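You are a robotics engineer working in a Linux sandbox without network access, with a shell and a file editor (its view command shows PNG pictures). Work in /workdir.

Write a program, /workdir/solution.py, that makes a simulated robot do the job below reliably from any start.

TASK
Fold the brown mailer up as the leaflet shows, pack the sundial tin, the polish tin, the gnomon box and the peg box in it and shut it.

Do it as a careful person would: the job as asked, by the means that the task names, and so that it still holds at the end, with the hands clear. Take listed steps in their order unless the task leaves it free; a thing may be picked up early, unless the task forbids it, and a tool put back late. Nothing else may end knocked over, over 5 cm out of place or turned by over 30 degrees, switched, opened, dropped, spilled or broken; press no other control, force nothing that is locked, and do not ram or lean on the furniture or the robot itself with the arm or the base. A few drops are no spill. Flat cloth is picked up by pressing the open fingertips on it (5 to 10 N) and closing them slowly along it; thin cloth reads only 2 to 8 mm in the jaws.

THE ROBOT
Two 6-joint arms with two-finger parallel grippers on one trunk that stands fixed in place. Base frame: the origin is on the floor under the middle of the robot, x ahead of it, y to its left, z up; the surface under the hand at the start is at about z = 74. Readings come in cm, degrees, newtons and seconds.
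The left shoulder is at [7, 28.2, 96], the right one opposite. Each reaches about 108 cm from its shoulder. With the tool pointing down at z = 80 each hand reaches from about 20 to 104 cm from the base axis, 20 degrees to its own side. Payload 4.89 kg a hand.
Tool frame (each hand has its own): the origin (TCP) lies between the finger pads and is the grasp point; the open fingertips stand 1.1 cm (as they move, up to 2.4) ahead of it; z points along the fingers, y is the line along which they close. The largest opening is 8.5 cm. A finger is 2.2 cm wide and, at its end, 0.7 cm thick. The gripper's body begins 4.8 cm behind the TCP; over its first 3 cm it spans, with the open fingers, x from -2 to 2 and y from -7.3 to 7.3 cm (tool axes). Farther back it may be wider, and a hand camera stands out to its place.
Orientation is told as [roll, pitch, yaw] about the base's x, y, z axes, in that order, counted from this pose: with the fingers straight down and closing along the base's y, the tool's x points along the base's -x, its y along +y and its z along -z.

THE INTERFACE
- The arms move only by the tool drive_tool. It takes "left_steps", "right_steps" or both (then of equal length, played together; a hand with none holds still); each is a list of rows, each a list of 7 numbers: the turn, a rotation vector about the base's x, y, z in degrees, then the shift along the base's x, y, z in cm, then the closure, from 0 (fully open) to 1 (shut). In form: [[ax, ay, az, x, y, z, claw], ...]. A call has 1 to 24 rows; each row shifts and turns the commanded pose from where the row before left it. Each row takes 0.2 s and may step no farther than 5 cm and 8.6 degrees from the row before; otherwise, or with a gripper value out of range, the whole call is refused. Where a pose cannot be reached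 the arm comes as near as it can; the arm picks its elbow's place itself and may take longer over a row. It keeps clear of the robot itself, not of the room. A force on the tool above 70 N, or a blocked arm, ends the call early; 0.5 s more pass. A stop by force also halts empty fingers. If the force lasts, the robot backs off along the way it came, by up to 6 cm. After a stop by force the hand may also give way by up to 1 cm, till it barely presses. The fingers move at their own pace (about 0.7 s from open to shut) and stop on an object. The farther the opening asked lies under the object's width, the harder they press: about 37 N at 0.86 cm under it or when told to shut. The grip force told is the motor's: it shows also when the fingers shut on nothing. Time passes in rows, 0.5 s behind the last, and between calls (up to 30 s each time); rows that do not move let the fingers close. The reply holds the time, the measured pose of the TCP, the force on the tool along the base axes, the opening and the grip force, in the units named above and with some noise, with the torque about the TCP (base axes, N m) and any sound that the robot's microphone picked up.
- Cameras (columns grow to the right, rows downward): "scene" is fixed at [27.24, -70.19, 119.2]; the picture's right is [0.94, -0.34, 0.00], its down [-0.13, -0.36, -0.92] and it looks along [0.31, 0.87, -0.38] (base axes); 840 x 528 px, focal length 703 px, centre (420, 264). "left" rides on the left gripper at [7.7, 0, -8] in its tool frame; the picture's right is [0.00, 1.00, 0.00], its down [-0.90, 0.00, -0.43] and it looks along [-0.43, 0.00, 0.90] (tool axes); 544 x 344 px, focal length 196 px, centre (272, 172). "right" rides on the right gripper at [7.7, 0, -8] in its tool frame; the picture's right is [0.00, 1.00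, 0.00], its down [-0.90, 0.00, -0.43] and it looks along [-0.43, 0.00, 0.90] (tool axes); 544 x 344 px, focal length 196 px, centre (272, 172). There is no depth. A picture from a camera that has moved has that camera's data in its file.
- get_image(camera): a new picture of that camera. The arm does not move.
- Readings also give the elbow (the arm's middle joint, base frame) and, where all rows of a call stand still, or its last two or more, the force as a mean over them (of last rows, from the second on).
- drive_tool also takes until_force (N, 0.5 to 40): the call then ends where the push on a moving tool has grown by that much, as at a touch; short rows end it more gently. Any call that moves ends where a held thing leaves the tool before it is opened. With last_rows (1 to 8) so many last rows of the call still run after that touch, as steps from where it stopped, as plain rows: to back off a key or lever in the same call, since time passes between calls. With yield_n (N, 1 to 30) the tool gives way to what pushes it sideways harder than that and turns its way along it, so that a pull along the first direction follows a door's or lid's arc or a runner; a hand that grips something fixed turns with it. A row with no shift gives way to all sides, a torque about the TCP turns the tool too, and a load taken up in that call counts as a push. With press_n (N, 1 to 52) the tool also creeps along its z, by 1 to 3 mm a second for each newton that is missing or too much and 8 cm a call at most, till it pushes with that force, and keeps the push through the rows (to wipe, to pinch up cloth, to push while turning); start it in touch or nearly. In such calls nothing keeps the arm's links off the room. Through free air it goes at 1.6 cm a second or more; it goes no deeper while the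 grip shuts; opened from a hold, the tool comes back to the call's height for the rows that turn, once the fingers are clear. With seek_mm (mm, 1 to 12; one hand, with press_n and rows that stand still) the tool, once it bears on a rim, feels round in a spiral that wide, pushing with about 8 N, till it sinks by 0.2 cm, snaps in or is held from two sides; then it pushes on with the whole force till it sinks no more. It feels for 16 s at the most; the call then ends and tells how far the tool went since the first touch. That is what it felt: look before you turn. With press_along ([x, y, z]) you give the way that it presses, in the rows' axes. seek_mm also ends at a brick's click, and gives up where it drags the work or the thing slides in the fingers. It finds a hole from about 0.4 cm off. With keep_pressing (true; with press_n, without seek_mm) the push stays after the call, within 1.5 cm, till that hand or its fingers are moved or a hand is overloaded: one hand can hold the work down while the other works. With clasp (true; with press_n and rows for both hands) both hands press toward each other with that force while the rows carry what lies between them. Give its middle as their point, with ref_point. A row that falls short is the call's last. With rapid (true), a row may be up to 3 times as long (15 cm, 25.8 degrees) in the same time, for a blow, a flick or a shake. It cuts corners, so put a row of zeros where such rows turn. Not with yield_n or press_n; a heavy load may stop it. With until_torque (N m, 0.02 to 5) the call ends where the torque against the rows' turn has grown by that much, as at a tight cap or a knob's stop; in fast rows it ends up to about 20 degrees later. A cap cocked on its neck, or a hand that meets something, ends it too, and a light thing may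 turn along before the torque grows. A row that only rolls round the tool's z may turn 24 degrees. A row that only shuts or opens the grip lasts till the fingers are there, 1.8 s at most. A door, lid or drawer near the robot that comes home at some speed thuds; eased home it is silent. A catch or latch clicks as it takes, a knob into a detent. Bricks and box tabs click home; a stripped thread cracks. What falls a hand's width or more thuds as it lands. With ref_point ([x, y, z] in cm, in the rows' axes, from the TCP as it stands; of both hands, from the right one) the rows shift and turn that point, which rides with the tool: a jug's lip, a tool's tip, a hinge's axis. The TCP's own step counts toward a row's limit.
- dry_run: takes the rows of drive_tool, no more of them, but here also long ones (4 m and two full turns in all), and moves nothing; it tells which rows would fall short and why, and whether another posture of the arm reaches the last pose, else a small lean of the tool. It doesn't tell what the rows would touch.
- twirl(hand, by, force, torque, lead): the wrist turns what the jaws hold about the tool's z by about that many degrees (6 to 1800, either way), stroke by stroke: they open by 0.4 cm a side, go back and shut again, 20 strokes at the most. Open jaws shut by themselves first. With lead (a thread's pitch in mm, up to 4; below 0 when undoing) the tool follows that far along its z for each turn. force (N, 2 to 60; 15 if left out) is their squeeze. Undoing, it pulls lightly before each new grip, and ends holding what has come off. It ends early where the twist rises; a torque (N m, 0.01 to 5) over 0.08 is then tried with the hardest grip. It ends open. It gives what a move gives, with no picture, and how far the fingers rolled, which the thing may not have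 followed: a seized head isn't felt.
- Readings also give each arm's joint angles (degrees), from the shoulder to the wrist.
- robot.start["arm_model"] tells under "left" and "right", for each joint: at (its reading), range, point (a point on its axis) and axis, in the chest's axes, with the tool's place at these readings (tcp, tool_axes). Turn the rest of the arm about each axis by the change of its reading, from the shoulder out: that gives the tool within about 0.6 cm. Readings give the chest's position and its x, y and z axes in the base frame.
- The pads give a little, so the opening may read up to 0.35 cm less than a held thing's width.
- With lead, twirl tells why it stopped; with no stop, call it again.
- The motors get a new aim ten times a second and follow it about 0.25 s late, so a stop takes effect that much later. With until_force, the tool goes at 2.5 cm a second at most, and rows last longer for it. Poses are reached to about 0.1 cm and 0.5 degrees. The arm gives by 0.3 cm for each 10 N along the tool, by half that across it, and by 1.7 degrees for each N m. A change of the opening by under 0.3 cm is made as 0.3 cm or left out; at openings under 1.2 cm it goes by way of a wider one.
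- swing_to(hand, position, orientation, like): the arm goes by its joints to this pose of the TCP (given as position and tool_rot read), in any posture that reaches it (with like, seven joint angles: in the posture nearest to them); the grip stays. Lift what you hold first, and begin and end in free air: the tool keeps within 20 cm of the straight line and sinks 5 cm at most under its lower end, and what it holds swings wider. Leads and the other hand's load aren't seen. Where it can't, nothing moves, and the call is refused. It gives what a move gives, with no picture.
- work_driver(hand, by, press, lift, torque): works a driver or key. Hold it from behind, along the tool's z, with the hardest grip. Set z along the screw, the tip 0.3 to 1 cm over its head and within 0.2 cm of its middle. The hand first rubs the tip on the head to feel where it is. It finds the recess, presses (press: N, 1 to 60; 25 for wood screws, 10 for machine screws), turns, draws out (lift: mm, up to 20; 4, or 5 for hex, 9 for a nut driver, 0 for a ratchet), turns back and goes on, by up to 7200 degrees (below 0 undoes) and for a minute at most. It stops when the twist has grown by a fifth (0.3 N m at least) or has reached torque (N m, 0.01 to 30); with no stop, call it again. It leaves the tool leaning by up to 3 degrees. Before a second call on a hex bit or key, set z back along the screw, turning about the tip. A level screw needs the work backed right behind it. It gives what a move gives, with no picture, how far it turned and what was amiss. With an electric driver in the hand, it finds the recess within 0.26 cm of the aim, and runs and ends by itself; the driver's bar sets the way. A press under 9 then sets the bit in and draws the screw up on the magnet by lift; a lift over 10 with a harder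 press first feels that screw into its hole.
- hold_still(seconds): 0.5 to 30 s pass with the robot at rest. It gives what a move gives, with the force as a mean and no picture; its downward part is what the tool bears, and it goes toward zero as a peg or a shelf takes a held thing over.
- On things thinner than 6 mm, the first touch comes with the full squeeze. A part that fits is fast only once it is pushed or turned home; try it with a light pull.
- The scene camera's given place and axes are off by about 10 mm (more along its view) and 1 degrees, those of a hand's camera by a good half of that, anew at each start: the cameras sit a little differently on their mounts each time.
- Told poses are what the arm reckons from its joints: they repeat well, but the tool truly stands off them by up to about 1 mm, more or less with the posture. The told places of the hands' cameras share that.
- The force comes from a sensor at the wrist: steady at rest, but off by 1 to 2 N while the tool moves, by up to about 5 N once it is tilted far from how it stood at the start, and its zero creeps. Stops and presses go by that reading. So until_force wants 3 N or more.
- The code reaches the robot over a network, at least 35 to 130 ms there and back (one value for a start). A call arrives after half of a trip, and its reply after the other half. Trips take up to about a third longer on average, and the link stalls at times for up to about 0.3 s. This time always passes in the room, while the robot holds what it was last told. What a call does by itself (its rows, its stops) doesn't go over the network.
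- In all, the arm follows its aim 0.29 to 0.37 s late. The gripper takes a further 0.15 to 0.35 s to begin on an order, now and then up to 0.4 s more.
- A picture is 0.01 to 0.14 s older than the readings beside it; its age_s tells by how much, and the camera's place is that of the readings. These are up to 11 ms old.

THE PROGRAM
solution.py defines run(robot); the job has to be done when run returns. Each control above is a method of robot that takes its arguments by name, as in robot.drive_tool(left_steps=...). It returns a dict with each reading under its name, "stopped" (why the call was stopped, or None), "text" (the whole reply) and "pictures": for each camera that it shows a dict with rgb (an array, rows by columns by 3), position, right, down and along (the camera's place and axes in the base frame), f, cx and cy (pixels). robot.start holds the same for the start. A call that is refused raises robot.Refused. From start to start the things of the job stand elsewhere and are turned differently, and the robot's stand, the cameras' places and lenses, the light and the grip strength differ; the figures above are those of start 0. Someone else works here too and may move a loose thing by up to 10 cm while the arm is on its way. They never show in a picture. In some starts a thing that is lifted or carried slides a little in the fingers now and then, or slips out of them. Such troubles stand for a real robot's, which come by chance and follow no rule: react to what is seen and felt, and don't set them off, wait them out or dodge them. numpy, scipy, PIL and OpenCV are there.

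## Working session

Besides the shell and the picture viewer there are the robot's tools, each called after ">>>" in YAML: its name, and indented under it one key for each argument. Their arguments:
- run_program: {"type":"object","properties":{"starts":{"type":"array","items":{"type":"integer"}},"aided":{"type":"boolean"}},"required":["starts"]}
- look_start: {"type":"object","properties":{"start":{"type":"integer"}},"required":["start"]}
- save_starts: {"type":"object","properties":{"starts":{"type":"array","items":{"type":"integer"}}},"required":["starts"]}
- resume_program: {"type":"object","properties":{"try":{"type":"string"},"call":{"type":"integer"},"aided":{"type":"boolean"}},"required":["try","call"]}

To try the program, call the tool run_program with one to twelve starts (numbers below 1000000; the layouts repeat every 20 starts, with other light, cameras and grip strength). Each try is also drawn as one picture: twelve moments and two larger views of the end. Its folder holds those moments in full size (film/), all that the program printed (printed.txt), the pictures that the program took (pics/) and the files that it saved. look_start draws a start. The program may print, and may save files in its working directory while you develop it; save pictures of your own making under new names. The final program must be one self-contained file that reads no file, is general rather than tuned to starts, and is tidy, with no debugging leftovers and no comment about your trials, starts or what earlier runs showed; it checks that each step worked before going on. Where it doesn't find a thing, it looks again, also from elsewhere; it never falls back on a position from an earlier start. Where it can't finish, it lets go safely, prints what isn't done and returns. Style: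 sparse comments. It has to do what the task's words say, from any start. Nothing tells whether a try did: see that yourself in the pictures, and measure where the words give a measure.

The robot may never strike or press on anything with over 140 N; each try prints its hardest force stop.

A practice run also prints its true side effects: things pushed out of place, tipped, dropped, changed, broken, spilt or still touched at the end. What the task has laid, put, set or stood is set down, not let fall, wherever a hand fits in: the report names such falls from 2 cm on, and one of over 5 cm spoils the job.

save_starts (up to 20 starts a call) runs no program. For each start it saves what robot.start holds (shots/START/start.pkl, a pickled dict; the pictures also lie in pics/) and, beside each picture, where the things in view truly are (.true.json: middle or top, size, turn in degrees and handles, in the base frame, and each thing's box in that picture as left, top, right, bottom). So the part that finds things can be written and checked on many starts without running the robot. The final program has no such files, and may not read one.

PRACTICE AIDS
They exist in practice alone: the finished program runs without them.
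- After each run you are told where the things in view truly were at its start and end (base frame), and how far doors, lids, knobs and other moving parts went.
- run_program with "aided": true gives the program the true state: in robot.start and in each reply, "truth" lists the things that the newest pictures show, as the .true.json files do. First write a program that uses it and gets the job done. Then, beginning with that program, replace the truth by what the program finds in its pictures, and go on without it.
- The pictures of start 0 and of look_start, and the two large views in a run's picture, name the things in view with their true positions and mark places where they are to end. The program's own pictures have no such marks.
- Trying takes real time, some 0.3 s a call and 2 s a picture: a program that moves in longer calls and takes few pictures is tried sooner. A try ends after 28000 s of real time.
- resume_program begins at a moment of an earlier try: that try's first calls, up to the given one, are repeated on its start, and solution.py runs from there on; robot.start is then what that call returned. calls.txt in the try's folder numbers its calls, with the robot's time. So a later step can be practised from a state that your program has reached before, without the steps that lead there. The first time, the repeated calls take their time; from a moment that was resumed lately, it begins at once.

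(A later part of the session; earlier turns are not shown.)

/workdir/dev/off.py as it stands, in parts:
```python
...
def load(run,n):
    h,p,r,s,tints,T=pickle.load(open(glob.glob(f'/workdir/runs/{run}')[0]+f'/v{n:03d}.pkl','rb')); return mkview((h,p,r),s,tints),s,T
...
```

>>> run_program:
  starts: [100,101,102,103,104,105,106,107,108,109]

```text
start 100: the program ran to its end; ended at 1462 s after 634 calls; force stops 0; side effects: none; picture: runs/054_start100/film.png
truly, at the start (base frame, cm): brown mailer middle [53.1, 0.5, 74.1], turned -15.0 degrees; sundial tin middle [53.2, -17.8, 74.9], turned -164.0 degrees; brown mailer inside top [53.2, 0.9, 74.3], turned -15.0 degrees; polish tin middle [44.5, -16.9, 74.9], turned -37.0 degrees; gnomon box middle [42.4, 31.0, 74.8], turned 95.0 degrees; peg box middle [73.1, 24.8, 74.8], turned -119.0 degrees; brown mailer tuck flap middle [59.8, 25.4, 74.1], turned to -0.0 degrees (shut 90.0, open 0.0); brown mailer right front ear middle [62.1, -10.9, 74.1], turned to -0.0 degrees (shut 90.0, open 0.0); brown mailer lid middle [57.7, 17.4, 74.1], turned to -0.0 degrees (shut 90.0, open 0.0); brown mailer right lid wing middle [67.7, 14.8, 74.1], turned to 0.0 degrees (shut 90.0, open 0.0); brown mailer front wall middle [50.9, -7.9, 74.1], turned to 0.0 degrees (shut 90.0, open 0.0); brown mailer left lid wing middle [47.7, 20.2, 74.1], turned to 0.0 degrees (shut 90.0, open 0.0); brown mailer right outer wall middle [65.0, -2.6, 74.1], turned to -0.0 degrees (shut 90.0, open 0.0); brown mailer right wall top middle [68.1, -3.5, 74.1], turned to 0.0 degrees (shut 90.0, open 0.0); brown mailer right inner wall middle [71.2, -4.3, 74.1], turned to 0.0 degrees (shut 90.0, open 0.0); brown mailer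 back wall middle [55.4, 9.0, 74.1], turned to -0.0 degrees (shut 90.0, open 0.0)
truly, at the end (base frame, cm): brown mailer left wall top middle [53.4, 12.0, 79.9], turned to 91.5 degrees (shut 90.0, open 0.0); brown mailer right wall top middle [55.0, -6.0, 79.9], turned to 91.9 degrees (shut 90.0, open 0.0); brown mailer right lid wing middle [55.0, -5.2, 77.6], turned to 89.8 degrees (shut 90.0, open 0.0); brown mailer left lid wing middle [53.5, 11.0, 77.6], turned to 93.0 degrees (shut 90.0, open 0.0); brown mailer left outer wall middle [53.4, 12.3, 77.1], turned to 89.5 degrees (shut 90.0, open 0.0); brown mailer right outer wall middle [55.1, -6.3, 77.1], turned to 89.5 degrees (shut 90.0, open 0.0); brown mailer left inner wall middle [53.5, 11.6, 77.1], turned to 87.8 degrees (shut 90.0, open 0.0); brown mailer right inner wall middle [55.0, -5.6, 77.1], turned to 87.4 degrees (shut 90.0, open 0.0); brown mailer lid middle [54.3, 3.0, 79.7], turned to 91.0 degrees (shut 90.0, open 0.0); brown mailer front wall middle [48.3, 2.5, 77.0], turned to 89.1 degrees (shut 90.0, open 0.0); brown mailer tuck flap middle [48.6, 2.5, 76.9], turned to 88.5 degrees (shut 90.0, open 0.0)
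truly, parts that move: brown mailer tuck flap turns from 90 (shut) to 0 (open) degrees: -0 at the start, -38.3 to 117.5 on the way, 88.5 at the end; brown mailer right front ear turns from 90 (shut) to 0 (open) degrees: -0 at the start, -0 to 136.7 on the way, 89.5 at the end; brown mailer lid turns from 90 (shut) to 0 (open) degrees: -0 at the start, -5.8 to 91 on the way, 91 at the end; brown mailer right lid wing turns from 90 (shut) to 0 (open) degrees: 0 at the start, -1.5 to 153.8 on the way, 89.8 at the end; brown mailer front wall turns from 90 (shut) to 0 (open) degrees: 0 at the start, 0 to 119 on the way, 89.1 at the end; brown mailer left lid wing turns from 90 (shut) to 0 (open) degrees: 0 at the start, -1.8 to 157.3 on the way, 93 at the end; brown mailer right outer wall turns from 90 (shut) to 0 (open) degrees: -0 at the start, -0 to 90.4 on the way, 89.5 at the end; brown mailer right wall top turns from 90 (shut) to 0 (open) degrees: 0 at the start, 0 to 98.5 on the way, 91.9 at the end
Packing the sundial tin: the sundial tin slipped out.
The mailer is folded, packed and shut.

start 101: the program ran to its end; ended at 1195 s after 540 calls; force stops 0; side effects: none; picture: runs/054_start101/film.png
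truly, at the start (base frame, cm): brown mailer middle [53.3, -0.7, 74.1], turned -92.0 degrees; sundial tin middle [81.4, -21.2, 74.9], turned 78.0 degrees; brown mailer inside top [53.7, -0.7, 74.3], turned -92.0 degrees; polish tin middle [69.5, -25.4, 74.9], turned -99.0 degrees; gnomon box middle [61.1, 28.2, 74.8], turned -153.0 degrees; peg box middle [73.1, 32.3, 74.8], turned -119.0 degrees; brown mailer left inner wall middle [53.8, 18.0, 74.1], turned to 0.0 degrees (shut 90.0, open 0.0); brown mailer left wall top middle [53.8, 14.8, 74.1], turned to 0.0 degrees (shut 90.0, open 0.0); brown mailer left back ear middle [62.3, 10.7, 74.1], turned to 0.0 degrees (shut 90.0, open 0.0); brown mailer left outer wall middle [53.7, 11.6, 74.1], turned to 0.0 degrees (shut 90.0, open 0.0); brown mailer right inner wall middle [52.8, -19.3, 74.1], turned to 0.0 degrees (shut 90.0, open 0.0); brown mailer left lid wing middle [71.2, 9.2, 74.1], turned to 0.0 degrees (shut 90.0, open 0.0); brown mailer right wall top middle [52.9, -16.2, 74.1], turned to 0.0 degrees (shut 90.0, open 0.0); brown mailer right back ear middle [61.7, -12.5, 74.1], turned to 0.0 degrees (shut 90.0, open 0.0); brown mailer right outer wall middle [53.0, -12.9, 74.1], turned to -0.0 degrees (shut 90.0, open 0.0); brown mailer left front ear middle [45.0, 11.2, 74.1], turned to 0.0 degrees (shut 90.0, open 0.0)
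truly, at the end (base frame, cm): brown mailer right wall top middle [60.0, -8.8, 79.9], turned to 91.1 degrees (shut 90.0, open 0.0); brown mailer left wall top middle [59.1, 9.2, 79.9], turned to 91.6 degrees (shut 90.0, open 0.0); brown mailer right lid wing middle [60.0, -7.9, 77.6], turned to 92.0 degrees (shut 90.0, open 0.0); brown mailer left lid wing middle [59.1, 8.3, 77.6], turned to 92.2 degrees (shut 90.0, open 0.0); brown mailer right outer wall middle [60.1, -9.1, 77.1], turned to 89.5 degrees (shut 90.0, open 0.0); brown mailer left outer wall middle [59.0, 9.5, 77.1], turned to 89.5 degrees (shut 90.0, open 0.0); brown mailer right inner wall middle [60.0, -8.4, 77.1], turned to 88.2 degrees (shut 90.0, open 0.0); brown mailer left inner wall middle [59.1, 8.8, 77.1], turned to 87.7 degrees (shut 90.0, open 0.0); brown mailer lid middle [59.6, 0.2, 79.7], turned to 91.0 degrees (shut 90.0, open 0.0); brown mailer front wall middle [53.6, -0.1, 77.0], turned to 89.1 degrees (shut 90.0, open 0.0); brown mailer tuck flap middle [53.9, -0.1, 76.9], turned to 88.5 degrees (shut 90.0, open 0.0)
truly, parts that move: brown mailer left inner wall turns from 90 (shut) to 0 (open) degrees: 0 at the start, 0 to 99.1 on the way, 87.7 at the end; brown mailer left wall top turns from 90 (shut) to 0 (open) degrees: 0 at the start, 0 to 99.6 on the way, 91.6 at the end; brown mailer left back ear turns from 90 (shut) to 0 (open) degrees: 0 at the start, 0 to 144.2 on the way, 89.5 at the end; brown mailer left outer wall turns from 90 (shut) to 0 (open) degrees: 0 at the start, 0 to 90.4 on the way, 89.5 at the end; brown mailer right inner wall turns from 90 (shut) to 0 (open) degrees: 0 at the start, 0 to 110.3 on the way, 88.2 at the end; brown mailer left lid wing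 turns from 90 (shut) to 0 (open) degrees: 0 at the start, -2.9 to 156.6 on the way, 92.2 at the end; brown mailer right wall top turns from 90 (shut) to 0 (open) degrees: 0 at the start, 0 to 99.7 on the way, 91.1 at the end; brown mailer right back ear turns from 90 (shut) to 0 (open) degrees: 0 at the start, 0 to 144.9 on the way, 89.5 at the end
Putting the polish tin aside: the polish tin slipped out.
Packing the sundial tin: the sundial tin slipped out.
The mailer is folded, packed and shut.

start 102: the program ran to its end; ended at 1220 s after 548 calls; force stops 0; side effects: none; picture: runs/054_start102/film.png
truly, at the start (base frame, cm): brown mailer middle [49.6, -10.6, 74.1], turned 138.0 degrees; sundial tin middle [47.3, -37.7, 74.9], turned -23.0 degrees; brown mailer inside top [49.4, -10.9, 74.3], turned 138.0 degrees; polish tin middle [68.7, -30.1, 74.9], turned 42.0 degrees; gnomon box middle [67.2, 25.1, 74.8], turned 120.0 degrees; peg box middle [43.2, 19.1, 74.8], turned 115.0 degrees; brown mailer left inner wall middle [63.6, -23.0, 74.1], turned to 0.0 degrees (shut 90.0, open 0.0); brown mailer left back ear middle [52.5, -24.8, 74.1], turned to 0.0 degrees (shut 90.0, open 0.0); brown mailer left lid wing middle [45.7, -30.6, 74.1], turned to 0.0 degrees (shut 90.0, open 0.0); brown mailer left wall top middle [61.2, -20.9, 74.1], turned to 0.0 degrees (shut 90.0, open 0.0); brown mailer right front ear middle [46.7, 3.6, 74.1], turned to -0.0 degrees (shut 90.0, open 0.0); brown mailer left outer wall middle [58.8, -18.7, 74.1], turned to -0.0 degrees (shut 90.0, open 0.0); brown mailer front wall middle [55.5, -4.0, 74.1], turned to 0.0 degrees (shut 90.0, open 0.0); bundle of envelopes middle [96.5, 34.0, 74.7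], turned -96.0 degrees; brown mailer left front ear middle [64.1, -11.8, 74.1], turned to -0.0 degrees (shut 90.0, open 0.0); brown mailer lid middle [38.0, -23.6, 74.1], turned to -0.0 degrees (shut 90.0, open 0.0)
truly, at the end (base frame, cm): brown mailer right wall top middle [50.0, -8.3, 79.9], turned to 93.1 degrees (shut 90.0, open 0.0); brown mailer left wall top middle [49.0, 9.7, 79.9], turned to 91.7 degrees (shut 90.0, open 0.0); brown mailer right lid wing middle [49.9, -7.5, 77.6], turned to 91.3 degrees (shut 90.0, open 0.0); brown mailer right outer wall middle [50.0, -8.7, 77.1], turned to 89.5 degrees (shut 90.0, open 0.0); brown mailer left lid wing middle [49.0, 8.9, 77.6], turned to 90.3 degrees (shut 90.0, open 0.0); brown mailer left outer wall middle [48.9, 10.0, 77.1], turned to 89.5 degrees (shut 90.0, open 0.0); brown mailer right inner wall middle [50.0, -7.9, 77.1], turned to 86.2 degrees (shut 90.0, open 0.0); brown mailer left inner wall middle [49.0, 9.3, 77.1], turned to 87.6 degrees (shut 90.0, open 0.0); brown mailer lid middle [49.5, 0.7, 79.7], turned to 91.1 degrees (shut 90.0, open 0.0); brown mailer front wall middle [43.5, 0.3, 77.0], turned to 89.2 degrees (shut 90.0, open 0.0)
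truly, parts that move: brown mailer left inner wall turns from 90 (shut) to 0 (open) degrees: 0 at the start, 0 to 99.5 on the way, 87.6 at the end; brown mailer left back ear turns from 90 (shut) to 0 (open) degrees: 0 at the start, 0 to 142.9 on the way, 89.5 at the end; brown mailer left lid wing turns from 90 (shut) to 0 (open) degrees: 0 at the start, -2.8 to 153.5 on the way, 90.3 at the end; brown mailer left wall top turns from 90 (shut) to 0 (open) degrees: 0 at the start, 0 to 98.4 on the way, 91.7 at the end; brown mailer right front ear turns from 90 (shut) to 0 (open) degrees: -0 at the start, -0 to 137.6 on the way, 89.5 at the end; brown mailer left outer wall turns from 90 (shut) to 0 (open) degrees: -0 at the start, -0 to 90.4 on the way, 89.5 at the end; brown mailer front wall turns from 90 (shut) to 0 (open) degrees: 0 at the start, 0 to 124.3 on the way, 89.2 at the end; brown mailer left front ear turns from 90 (shut) to 0 (open) degrees: -0 at the start, -0 to 138.4 on the way, 89.5 at the end
The mailer is folded, packed and shut.

start 103: the program ran to its end; ended at 1205 s after 512 calls; force stops 0; side effects: none; picture: runs/054_start103/film.png
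truly, at the start (base frame, cm): brown mailer middle [51.7, -8.8, 74.1], turned -112.0 degrees; sundial tin middle [52.1, -40.6, 74.9], turned 166.0 degrees; brown mailer inside top [52.1, -8.9, 74.3], turned -112.0 degrees; polish tin middle [61.5, -37.1, 74.9], turned 29.0 degrees; gnomon box middle [46.6, 15.5, 74.8], turned 68.0 degrees; peg box middle [69.7, 12.5, 74.8], turned 11.0 degrees; brown mailer left inner wall middle [58.9, 8.5, 74.1], turned to 0.0 degrees (shut 90.0, open 0.0); brown mailer left wall top middle [57.7, 5.5, 74.1], turned to 0.0 degrees (shut 90.0, open 0.0); brown mailer left front ear middle [48.2, 5.3, 74.1], turned to -0.0 degrees (shut 90.0, open 0.0); brown mailer left outer wall middle [56.4, 2.5, 74.1], turned to -0.0 degrees (shut 90.0, open 0.0); brown mailer left back ear middle [64.2, -1.4, 74.1], turned to 0.0 degrees (shut 90.0, open 0.0); brown mailer right lid wing middle [64.0, -25.0, 74.1], turned to 0.0 degrees (shut 90.0, open 0.0); brown mailer right back ear middle [55.3, -22.8, 74.1], turned to 0.0 degrees (shut 90.0, open 0.0); brown mailer front wall middle [43.6, -5.4, 74.1], turned to 0.0 degrees (shut 90.0, open 0.0); brown mailer right inner wall middle [44.6, -26.0, 74.1], turned to 0.0 degrees (shut 90.0, open 0.0); brown mailer right wall top middle [45.8, -23.1, 74.1], turned to 0.0 degrees (shut 90.0, open 0.0)
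truly, at the end (base frame, cm): brown mailer left wall top middle [53.1, 9.4, 79.9], turned to 93.1 degrees (shut 90.0, open 0.0); brown mailer right wall top middle [53.9, -8.6, 79.9], turned to 91.3 degrees (shut 90.0, open 0.0); brown mailer left lid wing middle [53.1, 8.6, 77.6], turned to 91.2 degrees (shut 90.0, open 0.0); brown mailer right lid wing middle [53.9, -7.7, 77.6], turned to 90.7 degrees (shut 90.0, open 0.0); brown mailer left outer wall middle [53.1, 9.8, 77.1], turned to 89.5 degrees (shut 90.0, open 0.0); brown mailer right outer wall middle [53.9, -8.9, 77.1], turned to 89.5 degrees (shut 90.0, open 0.0); brown mailer left inner wall middle [53.1, 9.1, 77.1], turned to 86.2 degrees (shut 90.0, open 0.0); brown mailer right inner wall middle [53.9, -8.2, 77.1], turned to 88.0 degrees (shut 90.0, open 0.0); brown mailer lid middle [53.5, 0.4, 79.7], turned to 91.1 degrees (shut 90.0, open 0.0); brown mailer front wall middle [47.6, 0.2, 77.0], turned to 89.2 degrees (shut 90.0, open 0.0)
truly, parts that move: brown mailer left inner wall turns from 90 (shut) to 0 (open) degrees: 0 at the start, 0 to 101.4 on the way, 86.2 at the end; brown mailer left wall top turns from 90 (shut) to 0 (open) degrees: 0 at the start, 0 to 99.8 on the way, 93.1 at the end; brown mailer left front ear turns from 90 (shut) to 0 (open) degrees: -0 at the start, -0 to 139.2 on the way, 89.5 at the end; brown mailer left outer wall turns from 90 (shut) to 0 (open) degrees: -0 at the start, -0 to 90.4 on the way, 89.5 at the end; brown mailer left back ear turns from 90 (shut) to 0 (open) degrees: 0 at the start, 0 to 143.7 on the way, 89.5 at the end; brown mailer right lid wing turns from 90 (shut) to 0 (open) degrees: 0 at the start, -1.5 to 153.8 on the way, 90.7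 at the end; brown mailer right back ear turns from 90 (shut) to 0 (open) degrees: 0 at the start, 0 to 143 on the way, 89.5 at the end; brown mailer front wall turns from 90 (shut) to 0 (open) degrees: 0 at the start, 0 to 123.2 on the way, 89.2 at the end
The mailer is folded, packed and shut.

start 104: the program ran to its end; ended at 1245 s after 544 calls; force stops 0; side effects: none; picture: runs/054_start104/film.png
truly, at the start (base frame, cm): brown mailer middle [56.8, -15.2, 74.1], turned -118.0 degrees; sundial tin middle [57.0, -45.0, 74.9], turned -146.0 degrees; brown mailer inside top [57.2, -15.4, 74.3], turned -118.0 degrees; polish tin middle [75.1, -44.2, 74.9], turned 167.0 degrees; gnomon box middle [69.1, 25.1, 74.8], turned 166.0 degrees; peg box middle [49.3, 11.4, 74.8], turned -51.0 degrees; brown mailer right inner wall middle [48.1, -31.7, 74.1], turned to 0.0 degrees (shut 90.0, open 0.0); brown mailer right wall top middle [49.6, -28.9, 74.1], turned to 0.0 degrees (shut 90.0, open 0.0); brown mailer right back ear middle [59.0, -29.5, 74.1], turned to 0.0 degrees (shut 90.0, open 0.0); brown mailer right outer wall middle [51.1, -26.0, 74.1], turned to -0.0 degrees (shut 90.0, open 0.0); brown mailer right lid wing middle [67.5, -32.6, 74.1], turned to 0.0 degrees (shut 90.0, open 0.0); brown mailer right front ear middle [43.7, -21.4, 74.1], turned to -0.0 degrees (shut 90.0, open 0.0); brown mailer back wall middle [64.6, -19.4, 74.1], turned to -0.0 degrees (shut 90.0, open 0.0); brown mailer left front ear middle [54.6, -0.9, 74.1], turned to -0.0 degrees (shut 90.0, open 0.0); brown mailer lid middle [72.2, -23.4, 74.1], turned to -0.0 degrees (shut 90.0, open 0.0); brown mailer left inner wall middle [65.6, 1.3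, 74.1], turned to 0.0 degrees (shut 90.0, open 0.0)
truly, at the end (base frame, cm): brown mailer left wall top middle [58.2, 9.6, 79.9], turned to 91.1 degrees (shut 90.0, open 0.0); brown mailer right wall top middle [60.1, -8.3, 80.0], turned to 90.3 degrees (shut 90.0, open 0.0); brown mailer right lid wing middle [60.0, -7.5, 77.6], turned to 90.5 degrees (shut 90.0, open 0.0); brown mailer left lid wing middle [58.3, 8.6, 77.6], turned to 94.6 degrees (shut 90.0, open 0.0); brown mailer left outer wall middle [58.2, 9.9, 77.1], turned to 89.5 degrees (shut 90.0, open 0.0); brown mailer right outer wall middle [60.2, -8.7, 77.1], turned to 89.5 degrees (shut 90.0, open 0.0); brown mailer right inner wall middle [60.1, -8.0, 77.1], turned to 89.0 degrees (shut 90.0, open 0.0); brown mailer left inner wall middle [58.3, 9.2, 77.1], turned to 88.2 degrees (shut 90.0, open 0.0); brown mailer lid middle [59.2, 0.6, 79.7], turned to 91.1 degrees (shut 90.0, open 0.0); brown mailer front wall middle [53.3, 0.0, 77.0], turned to 89.2 degrees (shut 90.0, open 0.0)
truly, parts that move: brown mailer right inner wall turns from 90 (shut) to 0 (open) degrees: 0 at the start, 0 to 109.5 on the way, 89 at the end; brown mailer right wall top turns from 90 (shut) to 0 (open) degrees: 0 at the start, 0 to 99.5 on the way, 90.3 at the end; brown mailer right back ear turns from 90 (shut) to 0 (open) degrees: 0 at the start, 0 to 142.9 on the way, 89.5 at the end; brown mailer right outer wall turns from 90 (shut) to 0 (open) degrees: -0 at the start, -0 to 90.4 on the way, 89.5 at the end; brown mailer right lid wing turns from 90 (shut) to 0 (open) degrees: 0 at the start, -1.5 to 153.2 on the way, 90.5 at the end; brown mailer right front ear turns from 90 (shut) to 0 (open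) degrees: -0 at the start, -0 to 137 on the way, 89.5 at the end; brown mailer back wall turns from 90 (shut) to 0 (open) degrees: -0 at the start, -0 to 124.2 on the way, 89.5 at the end; brown mailer left front ear turns from 90 (shut) to 0 (open) degrees: -0 at the start, -0 to 141.1 on the way, 89.5 at the end
The mailer is folded, packed and shut.

start 105: the program ran to its end; ended at 1194 s after 500 calls; force stops 0; side effects: none; picture: runs/054_start105/film.png
truly, at the start (base frame, cm): brown mailer middle [55.2, 2.4, 74.1], turned -80.0 degrees; sundial tin middle [52.1, -32.3, 74.9], turned 169.0 degrees; brown mailer inside top [55.6, 2.5, 74.3], turned -80.0 degrees; polish tin middle [44.9, -19.9, 74.9], turned 10.0 degrees; gnomon box middle [44.0, 29.3, 74.8], turned 156.0 degrees; peg box middle [66.3, 30.4, 74.8], turned -158.0 degrees; brown mailer right inner wall middle [58.6, -15.9, 74.1], turned to 0.0 degrees (shut 90.0, open 0.0); brown mailer right wall top middle [58.0, -12.8, 74.1], turned to 0.0 degrees (shut 90.0, open 0.0); brown mailer right front ear middle [48.8, -10.6, 74.1], turned to -0.0 degrees (shut 90.0, open 0.0); brown mailer right outer wall middle [57.4, -9.6, 74.1], turned to -0.0 degrees (shut 90.0, open 0.0); brown mailer left lid wing middle [70.6, 15.8, 74.1], turned to 0.0 degrees (shut 90.0, open 0.0); brown mailer left back ear middle [61.6, 15.4, 74.1], turned to 0.0 degrees (shut 90.0, open 0.0); brown mailer right back ear middle [65.8, -7.4, 74.1], turned to 0.0 degrees (shut 90.0, open 0.0); brown mailer left inner wall middle [51.8, 20.8, 74.1], turned to 0.0 degrees (shut 90.0, open 0.0); brown mailer left wall top middle [52.4, 17.7, 74.1], turned to 0.0 degrees (shut 90.0,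 open 0.0); brown mailer front wall middle [46.6, 0.8, 74.1], turned to 0.0 degrees (shut 90.0, open 0.0)
truly, at the end (base frame, cm): brown mailer left wall top middle [53.6, 9.9, 79.9], turned to 91.2 degrees (shut 90.0, open 0.0); brown mailer right wall top middle [54.4, -8.2, 79.9], turned to 90.6 degrees (shut 90.0, open 0.0); brown mailer left lid wing middle [53.7, 9.1, 77.6], turned to 89.6 degrees (shut 90.0, open 0.0); brown mailer right lid wing middle [54.4, -7.4, 77.6], turned to 89.3 degrees (shut 90.0, open 0.0); brown mailer left outer wall middle [53.6, 10.2, 77.1], turned to 89.5 degrees (shut 90.0, open 0.0); brown mailer right outer wall middle [54.4, -8.5, 77.1], turned to 89.5 degrees (shut 90.0, open 0.0); brown mailer left inner wall middle [53.6, 9.5, 77.1], turned to 88.1 degrees (shut 90.0, open 0.0); brown mailer right inner wall middle [54.4, -7.8, 77.1], turned to 88.7 degrees (shut 90.0, open 0.0); brown mailer lid middle [54.0, 0.9, 79.7], turned to 91.1 degrees (shut 90.0, open 0.0); brown mailer front wall middle [48.1, 0.6, 77.0], turned to 89.2 degrees (shut 90.0, open 0.0); brown mailer back wall middle [59.8, 1.1, 77.1], turned to 91.2 degrees (shut 90.0, open 0.0)
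truly, parts that move: brown mailer right inner wall turns from 90 (shut) to 0 (open) degrees: 0 at the start, 0 to 109.3 on the way, 88.7 at the end; brown mailer right wall top turns from 90 (shut) to 0 (open) degrees: 0 at the start, 0 to 99.5 on the way, 90.6 at the end; brown mailer right front ear turns from 90 (shut) to 0 (open) degrees: -0 at the start, -0 to 136.6 on the way, 89.5 at the end; brown mailer right outer wall turns from 90 (shut) to 0 (open) degrees: -0 at the start, -0 to 90.4 on the way, 89.5 at the end; brown mailer left lid wing turns from 90 (shut) to 0 (open) degrees: 0 at the start, -3 to 153.1 on the way, 89.6 at the end; brown mailer left back ear turns from 90 (shut) to 0 (open) degrees: 0 at the start, 0 to 141.3 on the way, 89.5 at the end; brown mailer right back ear turns from 90 (shut) to 0 (open) degrees: 0 at the start, 0 to 144 on the way, 89.5 at the end; brown mailer left inner wall turns from 90 (shut) to 0 (open) degrees: 0 at the start, 0 to 99.3 on the way, 88.1 at the end
The mailer is folded, packed and shut.

start 106: the program ran to its end; ended at 1228 s after 538 calls; force stops 0; side effects: none; picture: runs/054_start106/film.png
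truly, at the start (base frame, cm): brown mailer middle [49.8, 5.4, 74.1], turned -175.0 degrees; sundial tin middle [55.6, -26.0, 74.9], turned -170.0 degrees; brown mailer inside top [49.9, 5.0, 74.3], turned -175.0 degrees; polish tin middle [57.1, -42.4, 74.9], turned -43.0 degrees; gnomon box middle [47.4, 25.0, 74.8], turned -128.0 degrees; peg box middle [56.8, 27.6, 74.8], turned 62.0 degrees; brown mailer left front ear middle [60.7, 15.0, 74.1], turned to -0.0 degrees (shut 90.0, open 0.0); brown mailer front wall middle [49.1, 14.1, 74.1], turned to 0.0 degrees (shut 90.0, open 0.0); brown mailer tuck flap middle [51.9, -20.2, 74.1], turned to -0.0 degrees (shut 90.0, open 0.0); brown mailer left lid wing middle [61.6, -11.3, 74.1], turned to 0.0 degrees (shut 90.0, open 0.0); brown mailer lid middle [51.3, -12.0, 74.1], turned to -0.0 degrees (shut 90.0, open 0.0); brown mailer left outer wall middle [62.0, 6.4, 74.1], turned to -0.0 degrees (shut 90.0, open 0.0); brown mailer left wall top middle [65.3, 6.7, 74.1], turned to 0.0 degrees (shut 90.0, open 0.0); brown mailer left inner wall middle [68.4, 6.9, 74.1], turned to 0.0 degrees (shut 90.0, open 0.0); brown mailer left back ear middle [62.1, -2.3, 74.1], turned to 0.0 degrees (shut 90.0, open 0.0); brown mailer right front ear middle [37.6, 13.1, 74.1], turned to -0.0 degrees (shut 90.0, open 0.0)
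truly, at the end (base frame, cm): brown mailer left wall top middle [48.3, 9.4, 79.9], turned to 92.0 degrees (shut 90.0, open 0.0); brown mailer right wall top middle [49.7, -8.5, 79.9], turned to 90.8 degrees (shut 90.0, open 0.0); brown mailer right lid wing middle [49.6, -7.8, 77.6], turned to 88.9 degrees (shut 90.0, open 0.0); brown mailer left lid wing middle [48.4, 8.5, 77.6], turned to 93.1 degrees (shut 90.0, open 0.0); brown mailer left outer wall middle [48.3, 9.8, 77.1], turned to 89.5 degrees (shut 90.0, open 0.0); brown mailer right outer wall middle [49.7, -8.9, 77.1], turned to 89.5 degrees (shut 90.0, open 0.0); brown mailer left inner wall middle [48.4, 9.1, 77.1], turned to 87.3 degrees (shut 90.0, open 0.0); brown mailer right inner wall middle [49.6, -8.2, 77.1], turned to 88.5 degrees (shut 90.0, open 0.0); brown mailer lid middle [49.0, 0.5, 79.7], turned to 91.1 degrees (shut 90.0, open 0.0); brown mailer front wall middle [43.1, 0.0, 77.0], turned to 89.2 degrees (shut 90.0, open 0.0)
truly, parts that move: brown mailer left front ear turns from 90 (shut) to 0 (open) degrees: -0 at the start, -0 to 140.6 on the way, 89.5 at the end; brown mailer front wall turns from 90 (shut) to 0 (open) degrees: 0 at the start, 0 to 124.1 on the way, 89.2 at the end; brown mailer tuck flap turns from 90 (shut) to 0 (open) degrees: -0 at the start, -38 to 112.9 on the way, 88.5 at the end; brown mailer left lid wing turns from 90 (shut) to 0 (open) degrees: 0 at the start, -2.2 to 157.5 on the way, 93.1 at the end; brown mailer lid turns from 90 (shut) to 0 (open) degrees: -0 at the start, -6.3 to 91.1 on the way, 91.1 at the end; brown mailer left outer wall turns from 90 (shut) to 0 (open) degrees: -0 at the start, -0 to 90.4 on the way, 89.5 at the end; brown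 mailer left wall top turns from 90 (shut) to 0 (open) degrees: 0 at the start, 0 to 99.1 on the way, 92 at the end; brown mailer left inner wall turns from 90 (shut) to 0 (open) degrees: 0 at the start, 0 to 104.5 on the way, 87.3 at the end
Putting the peg box aside: the fingers missed the peg box.
The mailer is folded, packed and shut.

start 107: the program ran to its end; ended at 1225 s after 527 calls; force stops 0; side effects: none; picture: runs/054_start107/film.png
truly, at the start (base frame, cm): brown mailer middle [64.1, 8.7, 74.1], turned 146.0 degrees; sundial tin middle [63.8, -33.1, 74.9], turned -48.0 degrees; brown mailer inside top [63.9, 8.4, 74.3], turned 146.0 degrees; polish tin middle [61.3, -24.4, 74.9], turned -17.0 degrees; gnomon box middle [54.7, 32.4, 74.8], turned 125.0 degrees; peg box middle [69.2, 30.5, 74.8], turned 29.0 degrees; brown mailer tuck flap middle [49.8, -12.7, 74.1], turned to -0.0 degrees (shut 90.0, open 0.0); brown mailer lid middle [54.4, -5.8, 74.1], turned to -0.0 degrees (shut 90.0, open 0.0); brown mailer left lid wing middle [62.9, -11.6, 74.1], turned to 0.0 degrees (shut 90.0, open 0.0); brown mailer back wall middle [59.2, 1.4, 74.1], turned to -0.0 degrees (shut 90.0, open 0.0); brown mailer right lid wing middle [45.7, -0.2, 74.1], turned to 0.0 degrees (shut 90.0, open 0.0); brown mailer left back ear middle [68.9, -4.9, 74.1], turned to 0.0 degrees (shut 90.0, open 0.0); brown mailer right back ear middle [49.6, 7.9, 74.1], turned to 0.0 degrees (shut 90.0, open 0.0); brown mailer left outer wall middle [74.3, 1.9, 74.1], turned to -0.0 degrees (shut 90.0, open 0.0); brown mailer left wall top middle [77.0, 0.1, 74.1], turned to 0.0 degrees (shut 90.0, open 0.0); brown mailer left inner wall middle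 [79.6, -1.6, 74.1], turned to 0.0 degrees (shut 90.0, open 0.0)
truly, at the end (base frame, cm): brown mailer left wall top middle [58.9, 9.6, 80.0], turned to 90.4 degrees (shut 90.0, open 0.0); brown mailer right wall top middle [60.3, -8.4, 79.9], turned to 93.3 degrees (shut 90.0, open 0.0); brown mailer right lid wing middle [60.2, -7.5, 77.6], turned to 91.4 degrees (shut 90.0, open 0.0); brown mailer left lid wing middle [58.9, 8.8, 77.6], turned to 91.2 degrees (shut 90.0, open 0.0); brown mailer left outer wall middle [58.8, 9.9, 77.1], turned to 89.5 degrees (shut 90.0, open 0.0); brown mailer right outer wall middle [60.3, -8.7, 77.1], turned to 89.5 degrees (shut 90.0, open 0.0); brown mailer left inner wall middle [58.9, 9.2, 77.1], turned to 88.9 degrees (shut 90.0, open 0.0); brown mailer right inner wall middle [60.2, -8.0, 77.1], turned to 85.9 degrees (shut 90.0, open 0.0); brown mailer lid middle [59.6, 0.6, 79.7], turned to 91.2 degrees (shut 90.0, open 0.0); brown mailer front wall middle [53.6, 0.2, 77.0], turned to 89.3 degrees (shut 90.0, open 0.0)
truly, parts that move: brown mailer tuck flap turns from 90 (shut) to 0 (open) degrees: -0 at the start, -38.7 to 116.1 on the way, 88.3 at the end; brown mailer lid turns from 90 (shut) to 0 (open) degrees: -0 at the start, -6.6 to 91.2 on the way, 91.2 at the end; brown mailer left lid wing turns from 90 (shut) to 0 (open) degrees: 0 at the start, -2.7 to 156.1 on the way, 91.2 at the end; brown mailer back wall turns from 90 (shut) to 0 (open) degrees: -0 at the start, -0 to 125.7 on the way, 89.4 at the end; brown mailer right lid wing turns from 90 (shut) to 0 (open) degrees: 0 at the start, -1.5 to 155.2 on the way, 91.4 at the end; brown mailer left back ear turns from 90 (shut) to 0 (open)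 degrees: 0 at the start, 0 to 143.2 on the way, 89.5 at the end; brown mailer right back ear turns from 90 (shut) to 0 (open) degrees: 0 at the start, 0 to 142.7 on the way, 89.5 at the end; brown mailer left outer wall turns from 90 (shut) to 0 (open) degrees: -0 at the start, -0 to 90.4 on the way, 89.5 at the end
The mailer is folded, packed and shut.

start 108: the program ran to its end; ended at 1218 s after 537 calls; force stops 0; side effects: none; picture: runs/054_start108/film.png
truly, at the start (base frame, cm): brown mailer middle [46.4, 2.8, 74.1], turned -77.0 degrees; sundial tin middle [37.6, -20.5, 74.9], turned -37.0 degrees; brown mailer inside top [46.8, 2.9, 74.3], turned -77.0 degrees; polish tin middle [53.1, -27.4, 74.9], turned -44.0 degrees; gnomon box middle [49.5, 26.4, 74.8], turned -35.0 degrees; peg box middle [41.4, 31.2, 74.8], turned -85.0 degrees; brown mailer right inner wall middle [50.7, -15.3, 74.1], turned to 0.0 degrees (shut 90.0, open 0.0); brown mailer right back ear middle [57.5, -6.4, 74.1], turned to 0.0 degrees (shut 90.0, open 0.0); brown mailer right wall top middle [50.0, -12.2, 74.1], turned to 0.0 degrees (shut 90.0, open 0.0); brown mailer right outer wall middle [49.2, -9.1, 74.1], turned to -0.0 degrees (shut 90.0, open 0.0); brown mailer right lid wing middle [65.9, -3.1, 74.1], turned to 0.0 degrees (shut 90.0, open 0.0); brown mailer left back ear middle [52.1, 16.1, 74.1], turned to 0.0 degrees (shut 90.0, open 0.0); brown mailer left inner wall middle [42.1, 21.0, 74.1], turned to 0.0 degrees (shut 90.0, open 0.0); brown mailer left lid wing middle [61.1, 17.0, 74.1], turned to 0.0 degrees (shut 90.0, open 0.0); brown mailer left wall top middle [42.8, 17.9, 74.1], turned to 0.0 degrees (shut 90.0, open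 0.0); brown mailer left outer wall middle [43.5, 14.8, 74.1], turned to -0.0 degrees (shut 90.0, open 0.0)
truly, at the end (base frame, cm): brown mailer left wall top middle [48.3, 11.6, 79.9], turned to 91.3 degrees (shut 90.0, open 0.0); brown mailer right wall top middle [49.2, -6.4, 79.9], turned to 91.4 degrees (shut 90.0, open 0.0); brown mailer right lid wing middle [49.2, -5.7, 77.6], turned to 89.3 degrees (shut 90.0, open 0.0); brown mailer left lid wing middle [48.4, 10.7, 77.6], turned to 90.9 degrees (shut 90.0, open 0.0); brown mailer left outer wall middle [48.3, 11.9, 77.1], turned to 89.5 degrees (shut 90.0, open 0.0); brown mailer right outer wall middle [49.2, -6.8, 77.1], turned to 89.5 degrees (shut 90.0, open 0.0); brown mailer left inner wall middle [48.3, 11.2, 77.1], turned to 88.0 degrees (shut 90.0, open 0.0); brown mailer right inner wall middle [49.2, -6.1, 77.1], turned to 87.9 degrees (shut 90.0, open 0.0); brown mailer lid middle [48.8, 2.6, 79.7], turned to 91.0 degrees (shut 90.0, open 0.0); brown mailer front wall middle [42.8, 2.3, 77.0], turned to 89.1 degrees (shut 90.0, open 0.0); brown mailer back wall middle [54.6, 2.8, 77.1], turned to 91.3 degrees (shut 90.0, open 0.0)
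truly, parts that move: brown mailer right inner wall turns from 90 (shut) to 0 (open) degrees: 0 at the start, 0 to 110.3 on the way, 87.9 at the end; brown mailer right back ear turns from 90 (shut) to 0 (open) degrees: 0 at the start, 0 to 143.4 on the way, 89.5 at the end; brown mailer right wall top turns from 90 (shut) to 0 (open) degrees: 0 at the start, 0 to 98.7 on the way, 91.4 at the end; brown mailer right outer wall turns from 90 (shut) to 0 (open) degrees: -0 at the start, -0 to 90.4 on the way, 89.5 at the end; brown mailer right lid wing turns from 90 (shut) to 0 (open) degrees: 0 at the start, -1.5 to 152.1 on the way, 89.3 at the end; brown mailer left back ear turns from 90 (shut) to 0 (open) degrees: 0 at the start, 0 to 142.6 on the way, 89.5 at the end; brown mailer left inner wall turns from 90 (shut) to 0 (open) degrees: 0 at the start, 0 to 109.6 on the way, 88 at the end; brown mailer left lid wing turns from 90 (shut) to 0 (open) degrees: 0 at the start, -1.5 to 157 on the way, 90.9 at the end
The mailer is folded, packed and shut.

start 109: the program ran to its end; ended at 1227 s after 540 calls; force stops 0; side effects: none; picture: runs/054_start109/film.png
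truly, at the start (base frame, cm): brown mailer middle [43.9, -4.1, 74.1], turned -57.0 degrees; sundial tin middle [54.9, -26.5, 74.9], turned 105.0 degrees; brown mailer inside top [44.2, -3.9, 74.3], turned -57.0 degrees; polish tin middle [33.9, -24.0, 74.9], turned -24.0 degrees; gnomon box middle [69.6, 26.7, 74.8], turned -68.0 degrees; peg box middle [47.1, 28.6, 74.8], turned -80.0 degrees; brown mailer tuck flap middle [65.3, 10.0, 74.1], turned to -0.0 degrees (shut 90.0, open 0.0); brown mailer left lid wing middle [52.8, 14.1, 74.1], turned to 0.0 degrees (shut 90.0, open 0.0); brown mailer lid middle [58.4, 5.4, 74.1], turned to -0.0 degrees (shut 90.0, open 0.0); brown mailer right inner wall middle [54.1, -19.7, 74.1], turned to 0.0 degrees (shut 90.0, open 0.0); brown mailer right wall top middle [52.4, -17.1, 74.1], turned to 0.0 degrees (shut 90.0, open 0.0); brown mailer right front ear middle [43.0, -18.6, 74.1], turned to -0.0 degrees (shut 90.0, open 0.0); brown mailer right outer wall middle [50.6, -14.4, 74.1], turned to -0.0 degrees (shut 90.0, open 0.0); leaflet middle [86.8, -2.7, 87.3], turned -91.0 degrees; brown mailer right lid wing middle [64.2, -3.1, 74.1], turned to 0.0 degrees (shut 90.0, open 0.0); brown mailer left back ear middle [44.7, 10.3, 74.1], turned to 0.0 degrees (shut 90.0, open 0.0)
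truly, at the end (base frame, cm): brown mailer left wall top middle [43.5, 9.7, 80.0], turned to 89.3 degrees (shut 90.0, open 0.0); brown mailer right wall top middle [44.2, -8.3, 79.9], turned to 91.5 degrees (shut 90.0, open 0.0); brown mailer left lid wing middle [43.5, 8.8, 77.6], turned to 91.1 degrees (shut 90.0, open 0.0); brown mailer right lid wing middle [44.2, -7.5, 77.6], turned to 90.6 degrees (shut 90.0, open 0.0); brown mailer left outer wall middle [43.4, 10.0, 77.1], turned to 89.5 degrees (shut 90.0, open 0.0); brown mailer right outer wall middle [44.2, -8.7, 77.1], turned to 89.5 degrees (shut 90.0, open 0.0); brown mailer left inner wall middle [43.5, 9.3, 77.1], turned to 90.0 degrees (shut 90.0, open 0.0); brown mailer right inner wall middle [44.2, -7.9, 77.1], turned to 87.8 degrees (shut 90.0, open 0.0); brown mailer lid middle [43.9, 0.7, 79.7], turned to 91.1 degrees (shut 90.0, open 0.0); brown mailer front wall middle [37.9, 0.4, 77.0], turned to 89.2 degrees (shut 90.0, open 0.0)
truly, parts that move: brown mailer tuck flap turns from 90 (shut) to 0 (open) degrees: -0 at the start, -38.6 to 114.8 on the way, 88.4 at the end; brown mailer left lid wing turns from 90 (shut) to 0 (open) degrees: 0 at the start, -3.2 to 155 on the way, 91.1 at the end; brown mailer lid turns from 90 (shut) to 0 (open) degrees: -0 at the start, -6.9 to 91.1 on the way, 91.1 at the end; brown mailer right inner wall turns from 90 (shut) to 0 (open) degrees: 0 at the start, 0 to 110.3 on the way, 87.8 at the end; brown mailer right wall top turns from 90 (shut) to 0 (open) degrees: 0 at the start, 0 to 98.3 on the way, 91.5 at the end; brown mailer right front ear turns from 90 (shut) to 0 (open) degrees: -0 at the start, -0 to 138 on the way, 89.5 at the end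; brown mailer right outer wall turns from 90 (shut) to 0 (open) degrees: -0 at the start, -0 to 90.4 on the way, 89.5 at the end; brown mailer right lid wing turns from 90 (shut) to 0 (open) degrees: 0 at the start, -1.5 to 154.6 on the way, 90.6 at the end
The mailer is folded, packed and shut.
```

```bash
cd /workdir && cat > dev/trays.py <<'E'
import glob,sys,json,cv2,numpy as np
ims=[]
for d in sorted(glob.glob(f'/workdir/runs/{sys.argv[1]}')):
    fs=sorted(glob.glob(d+'/pics/*.json')); best=None
    for f in fs:
        j=json.load(open(f))
        if 'scene' in f: continue
        if j['along'][2]<-0.85 and j['along'][0]>0.35 and abs(j['along'][1])<0.15: best=f
    im=cv2.imread(best[:-5]+'.png')[90:270,172:372]; im=cv2.resize((255*(im/255.)**.6).astype('uint8'),None,fx=1.8,fy=1.8,interpolation=cv2.INTER_CUBIC)
    e=cv2.imread([f for f in fs if 'scene' not in f][-1][:-5]+'.png')[110:250,172:372]; e=cv2.resize((255*(e/255.)**.7).astype('uint8'),None,fx=1.8,fy=1.8,interpolation=cv2.INTER_CUBIC)
    cv2.putText(im,d.split('start')[1],(5,25),0,0.8,(0,0,255),2); ims.append(np.vstack([im,e]))
while len(ims)%5: ims.append(ims[0]*0)
cv2.imwrite('/workdir/m.png',np.vstack([np.hstack(ims[i:i+5]) for i in range(0,len(ims),5)]))
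E
python3 dev/trays.py '054*'
```

```text
(no output)
```

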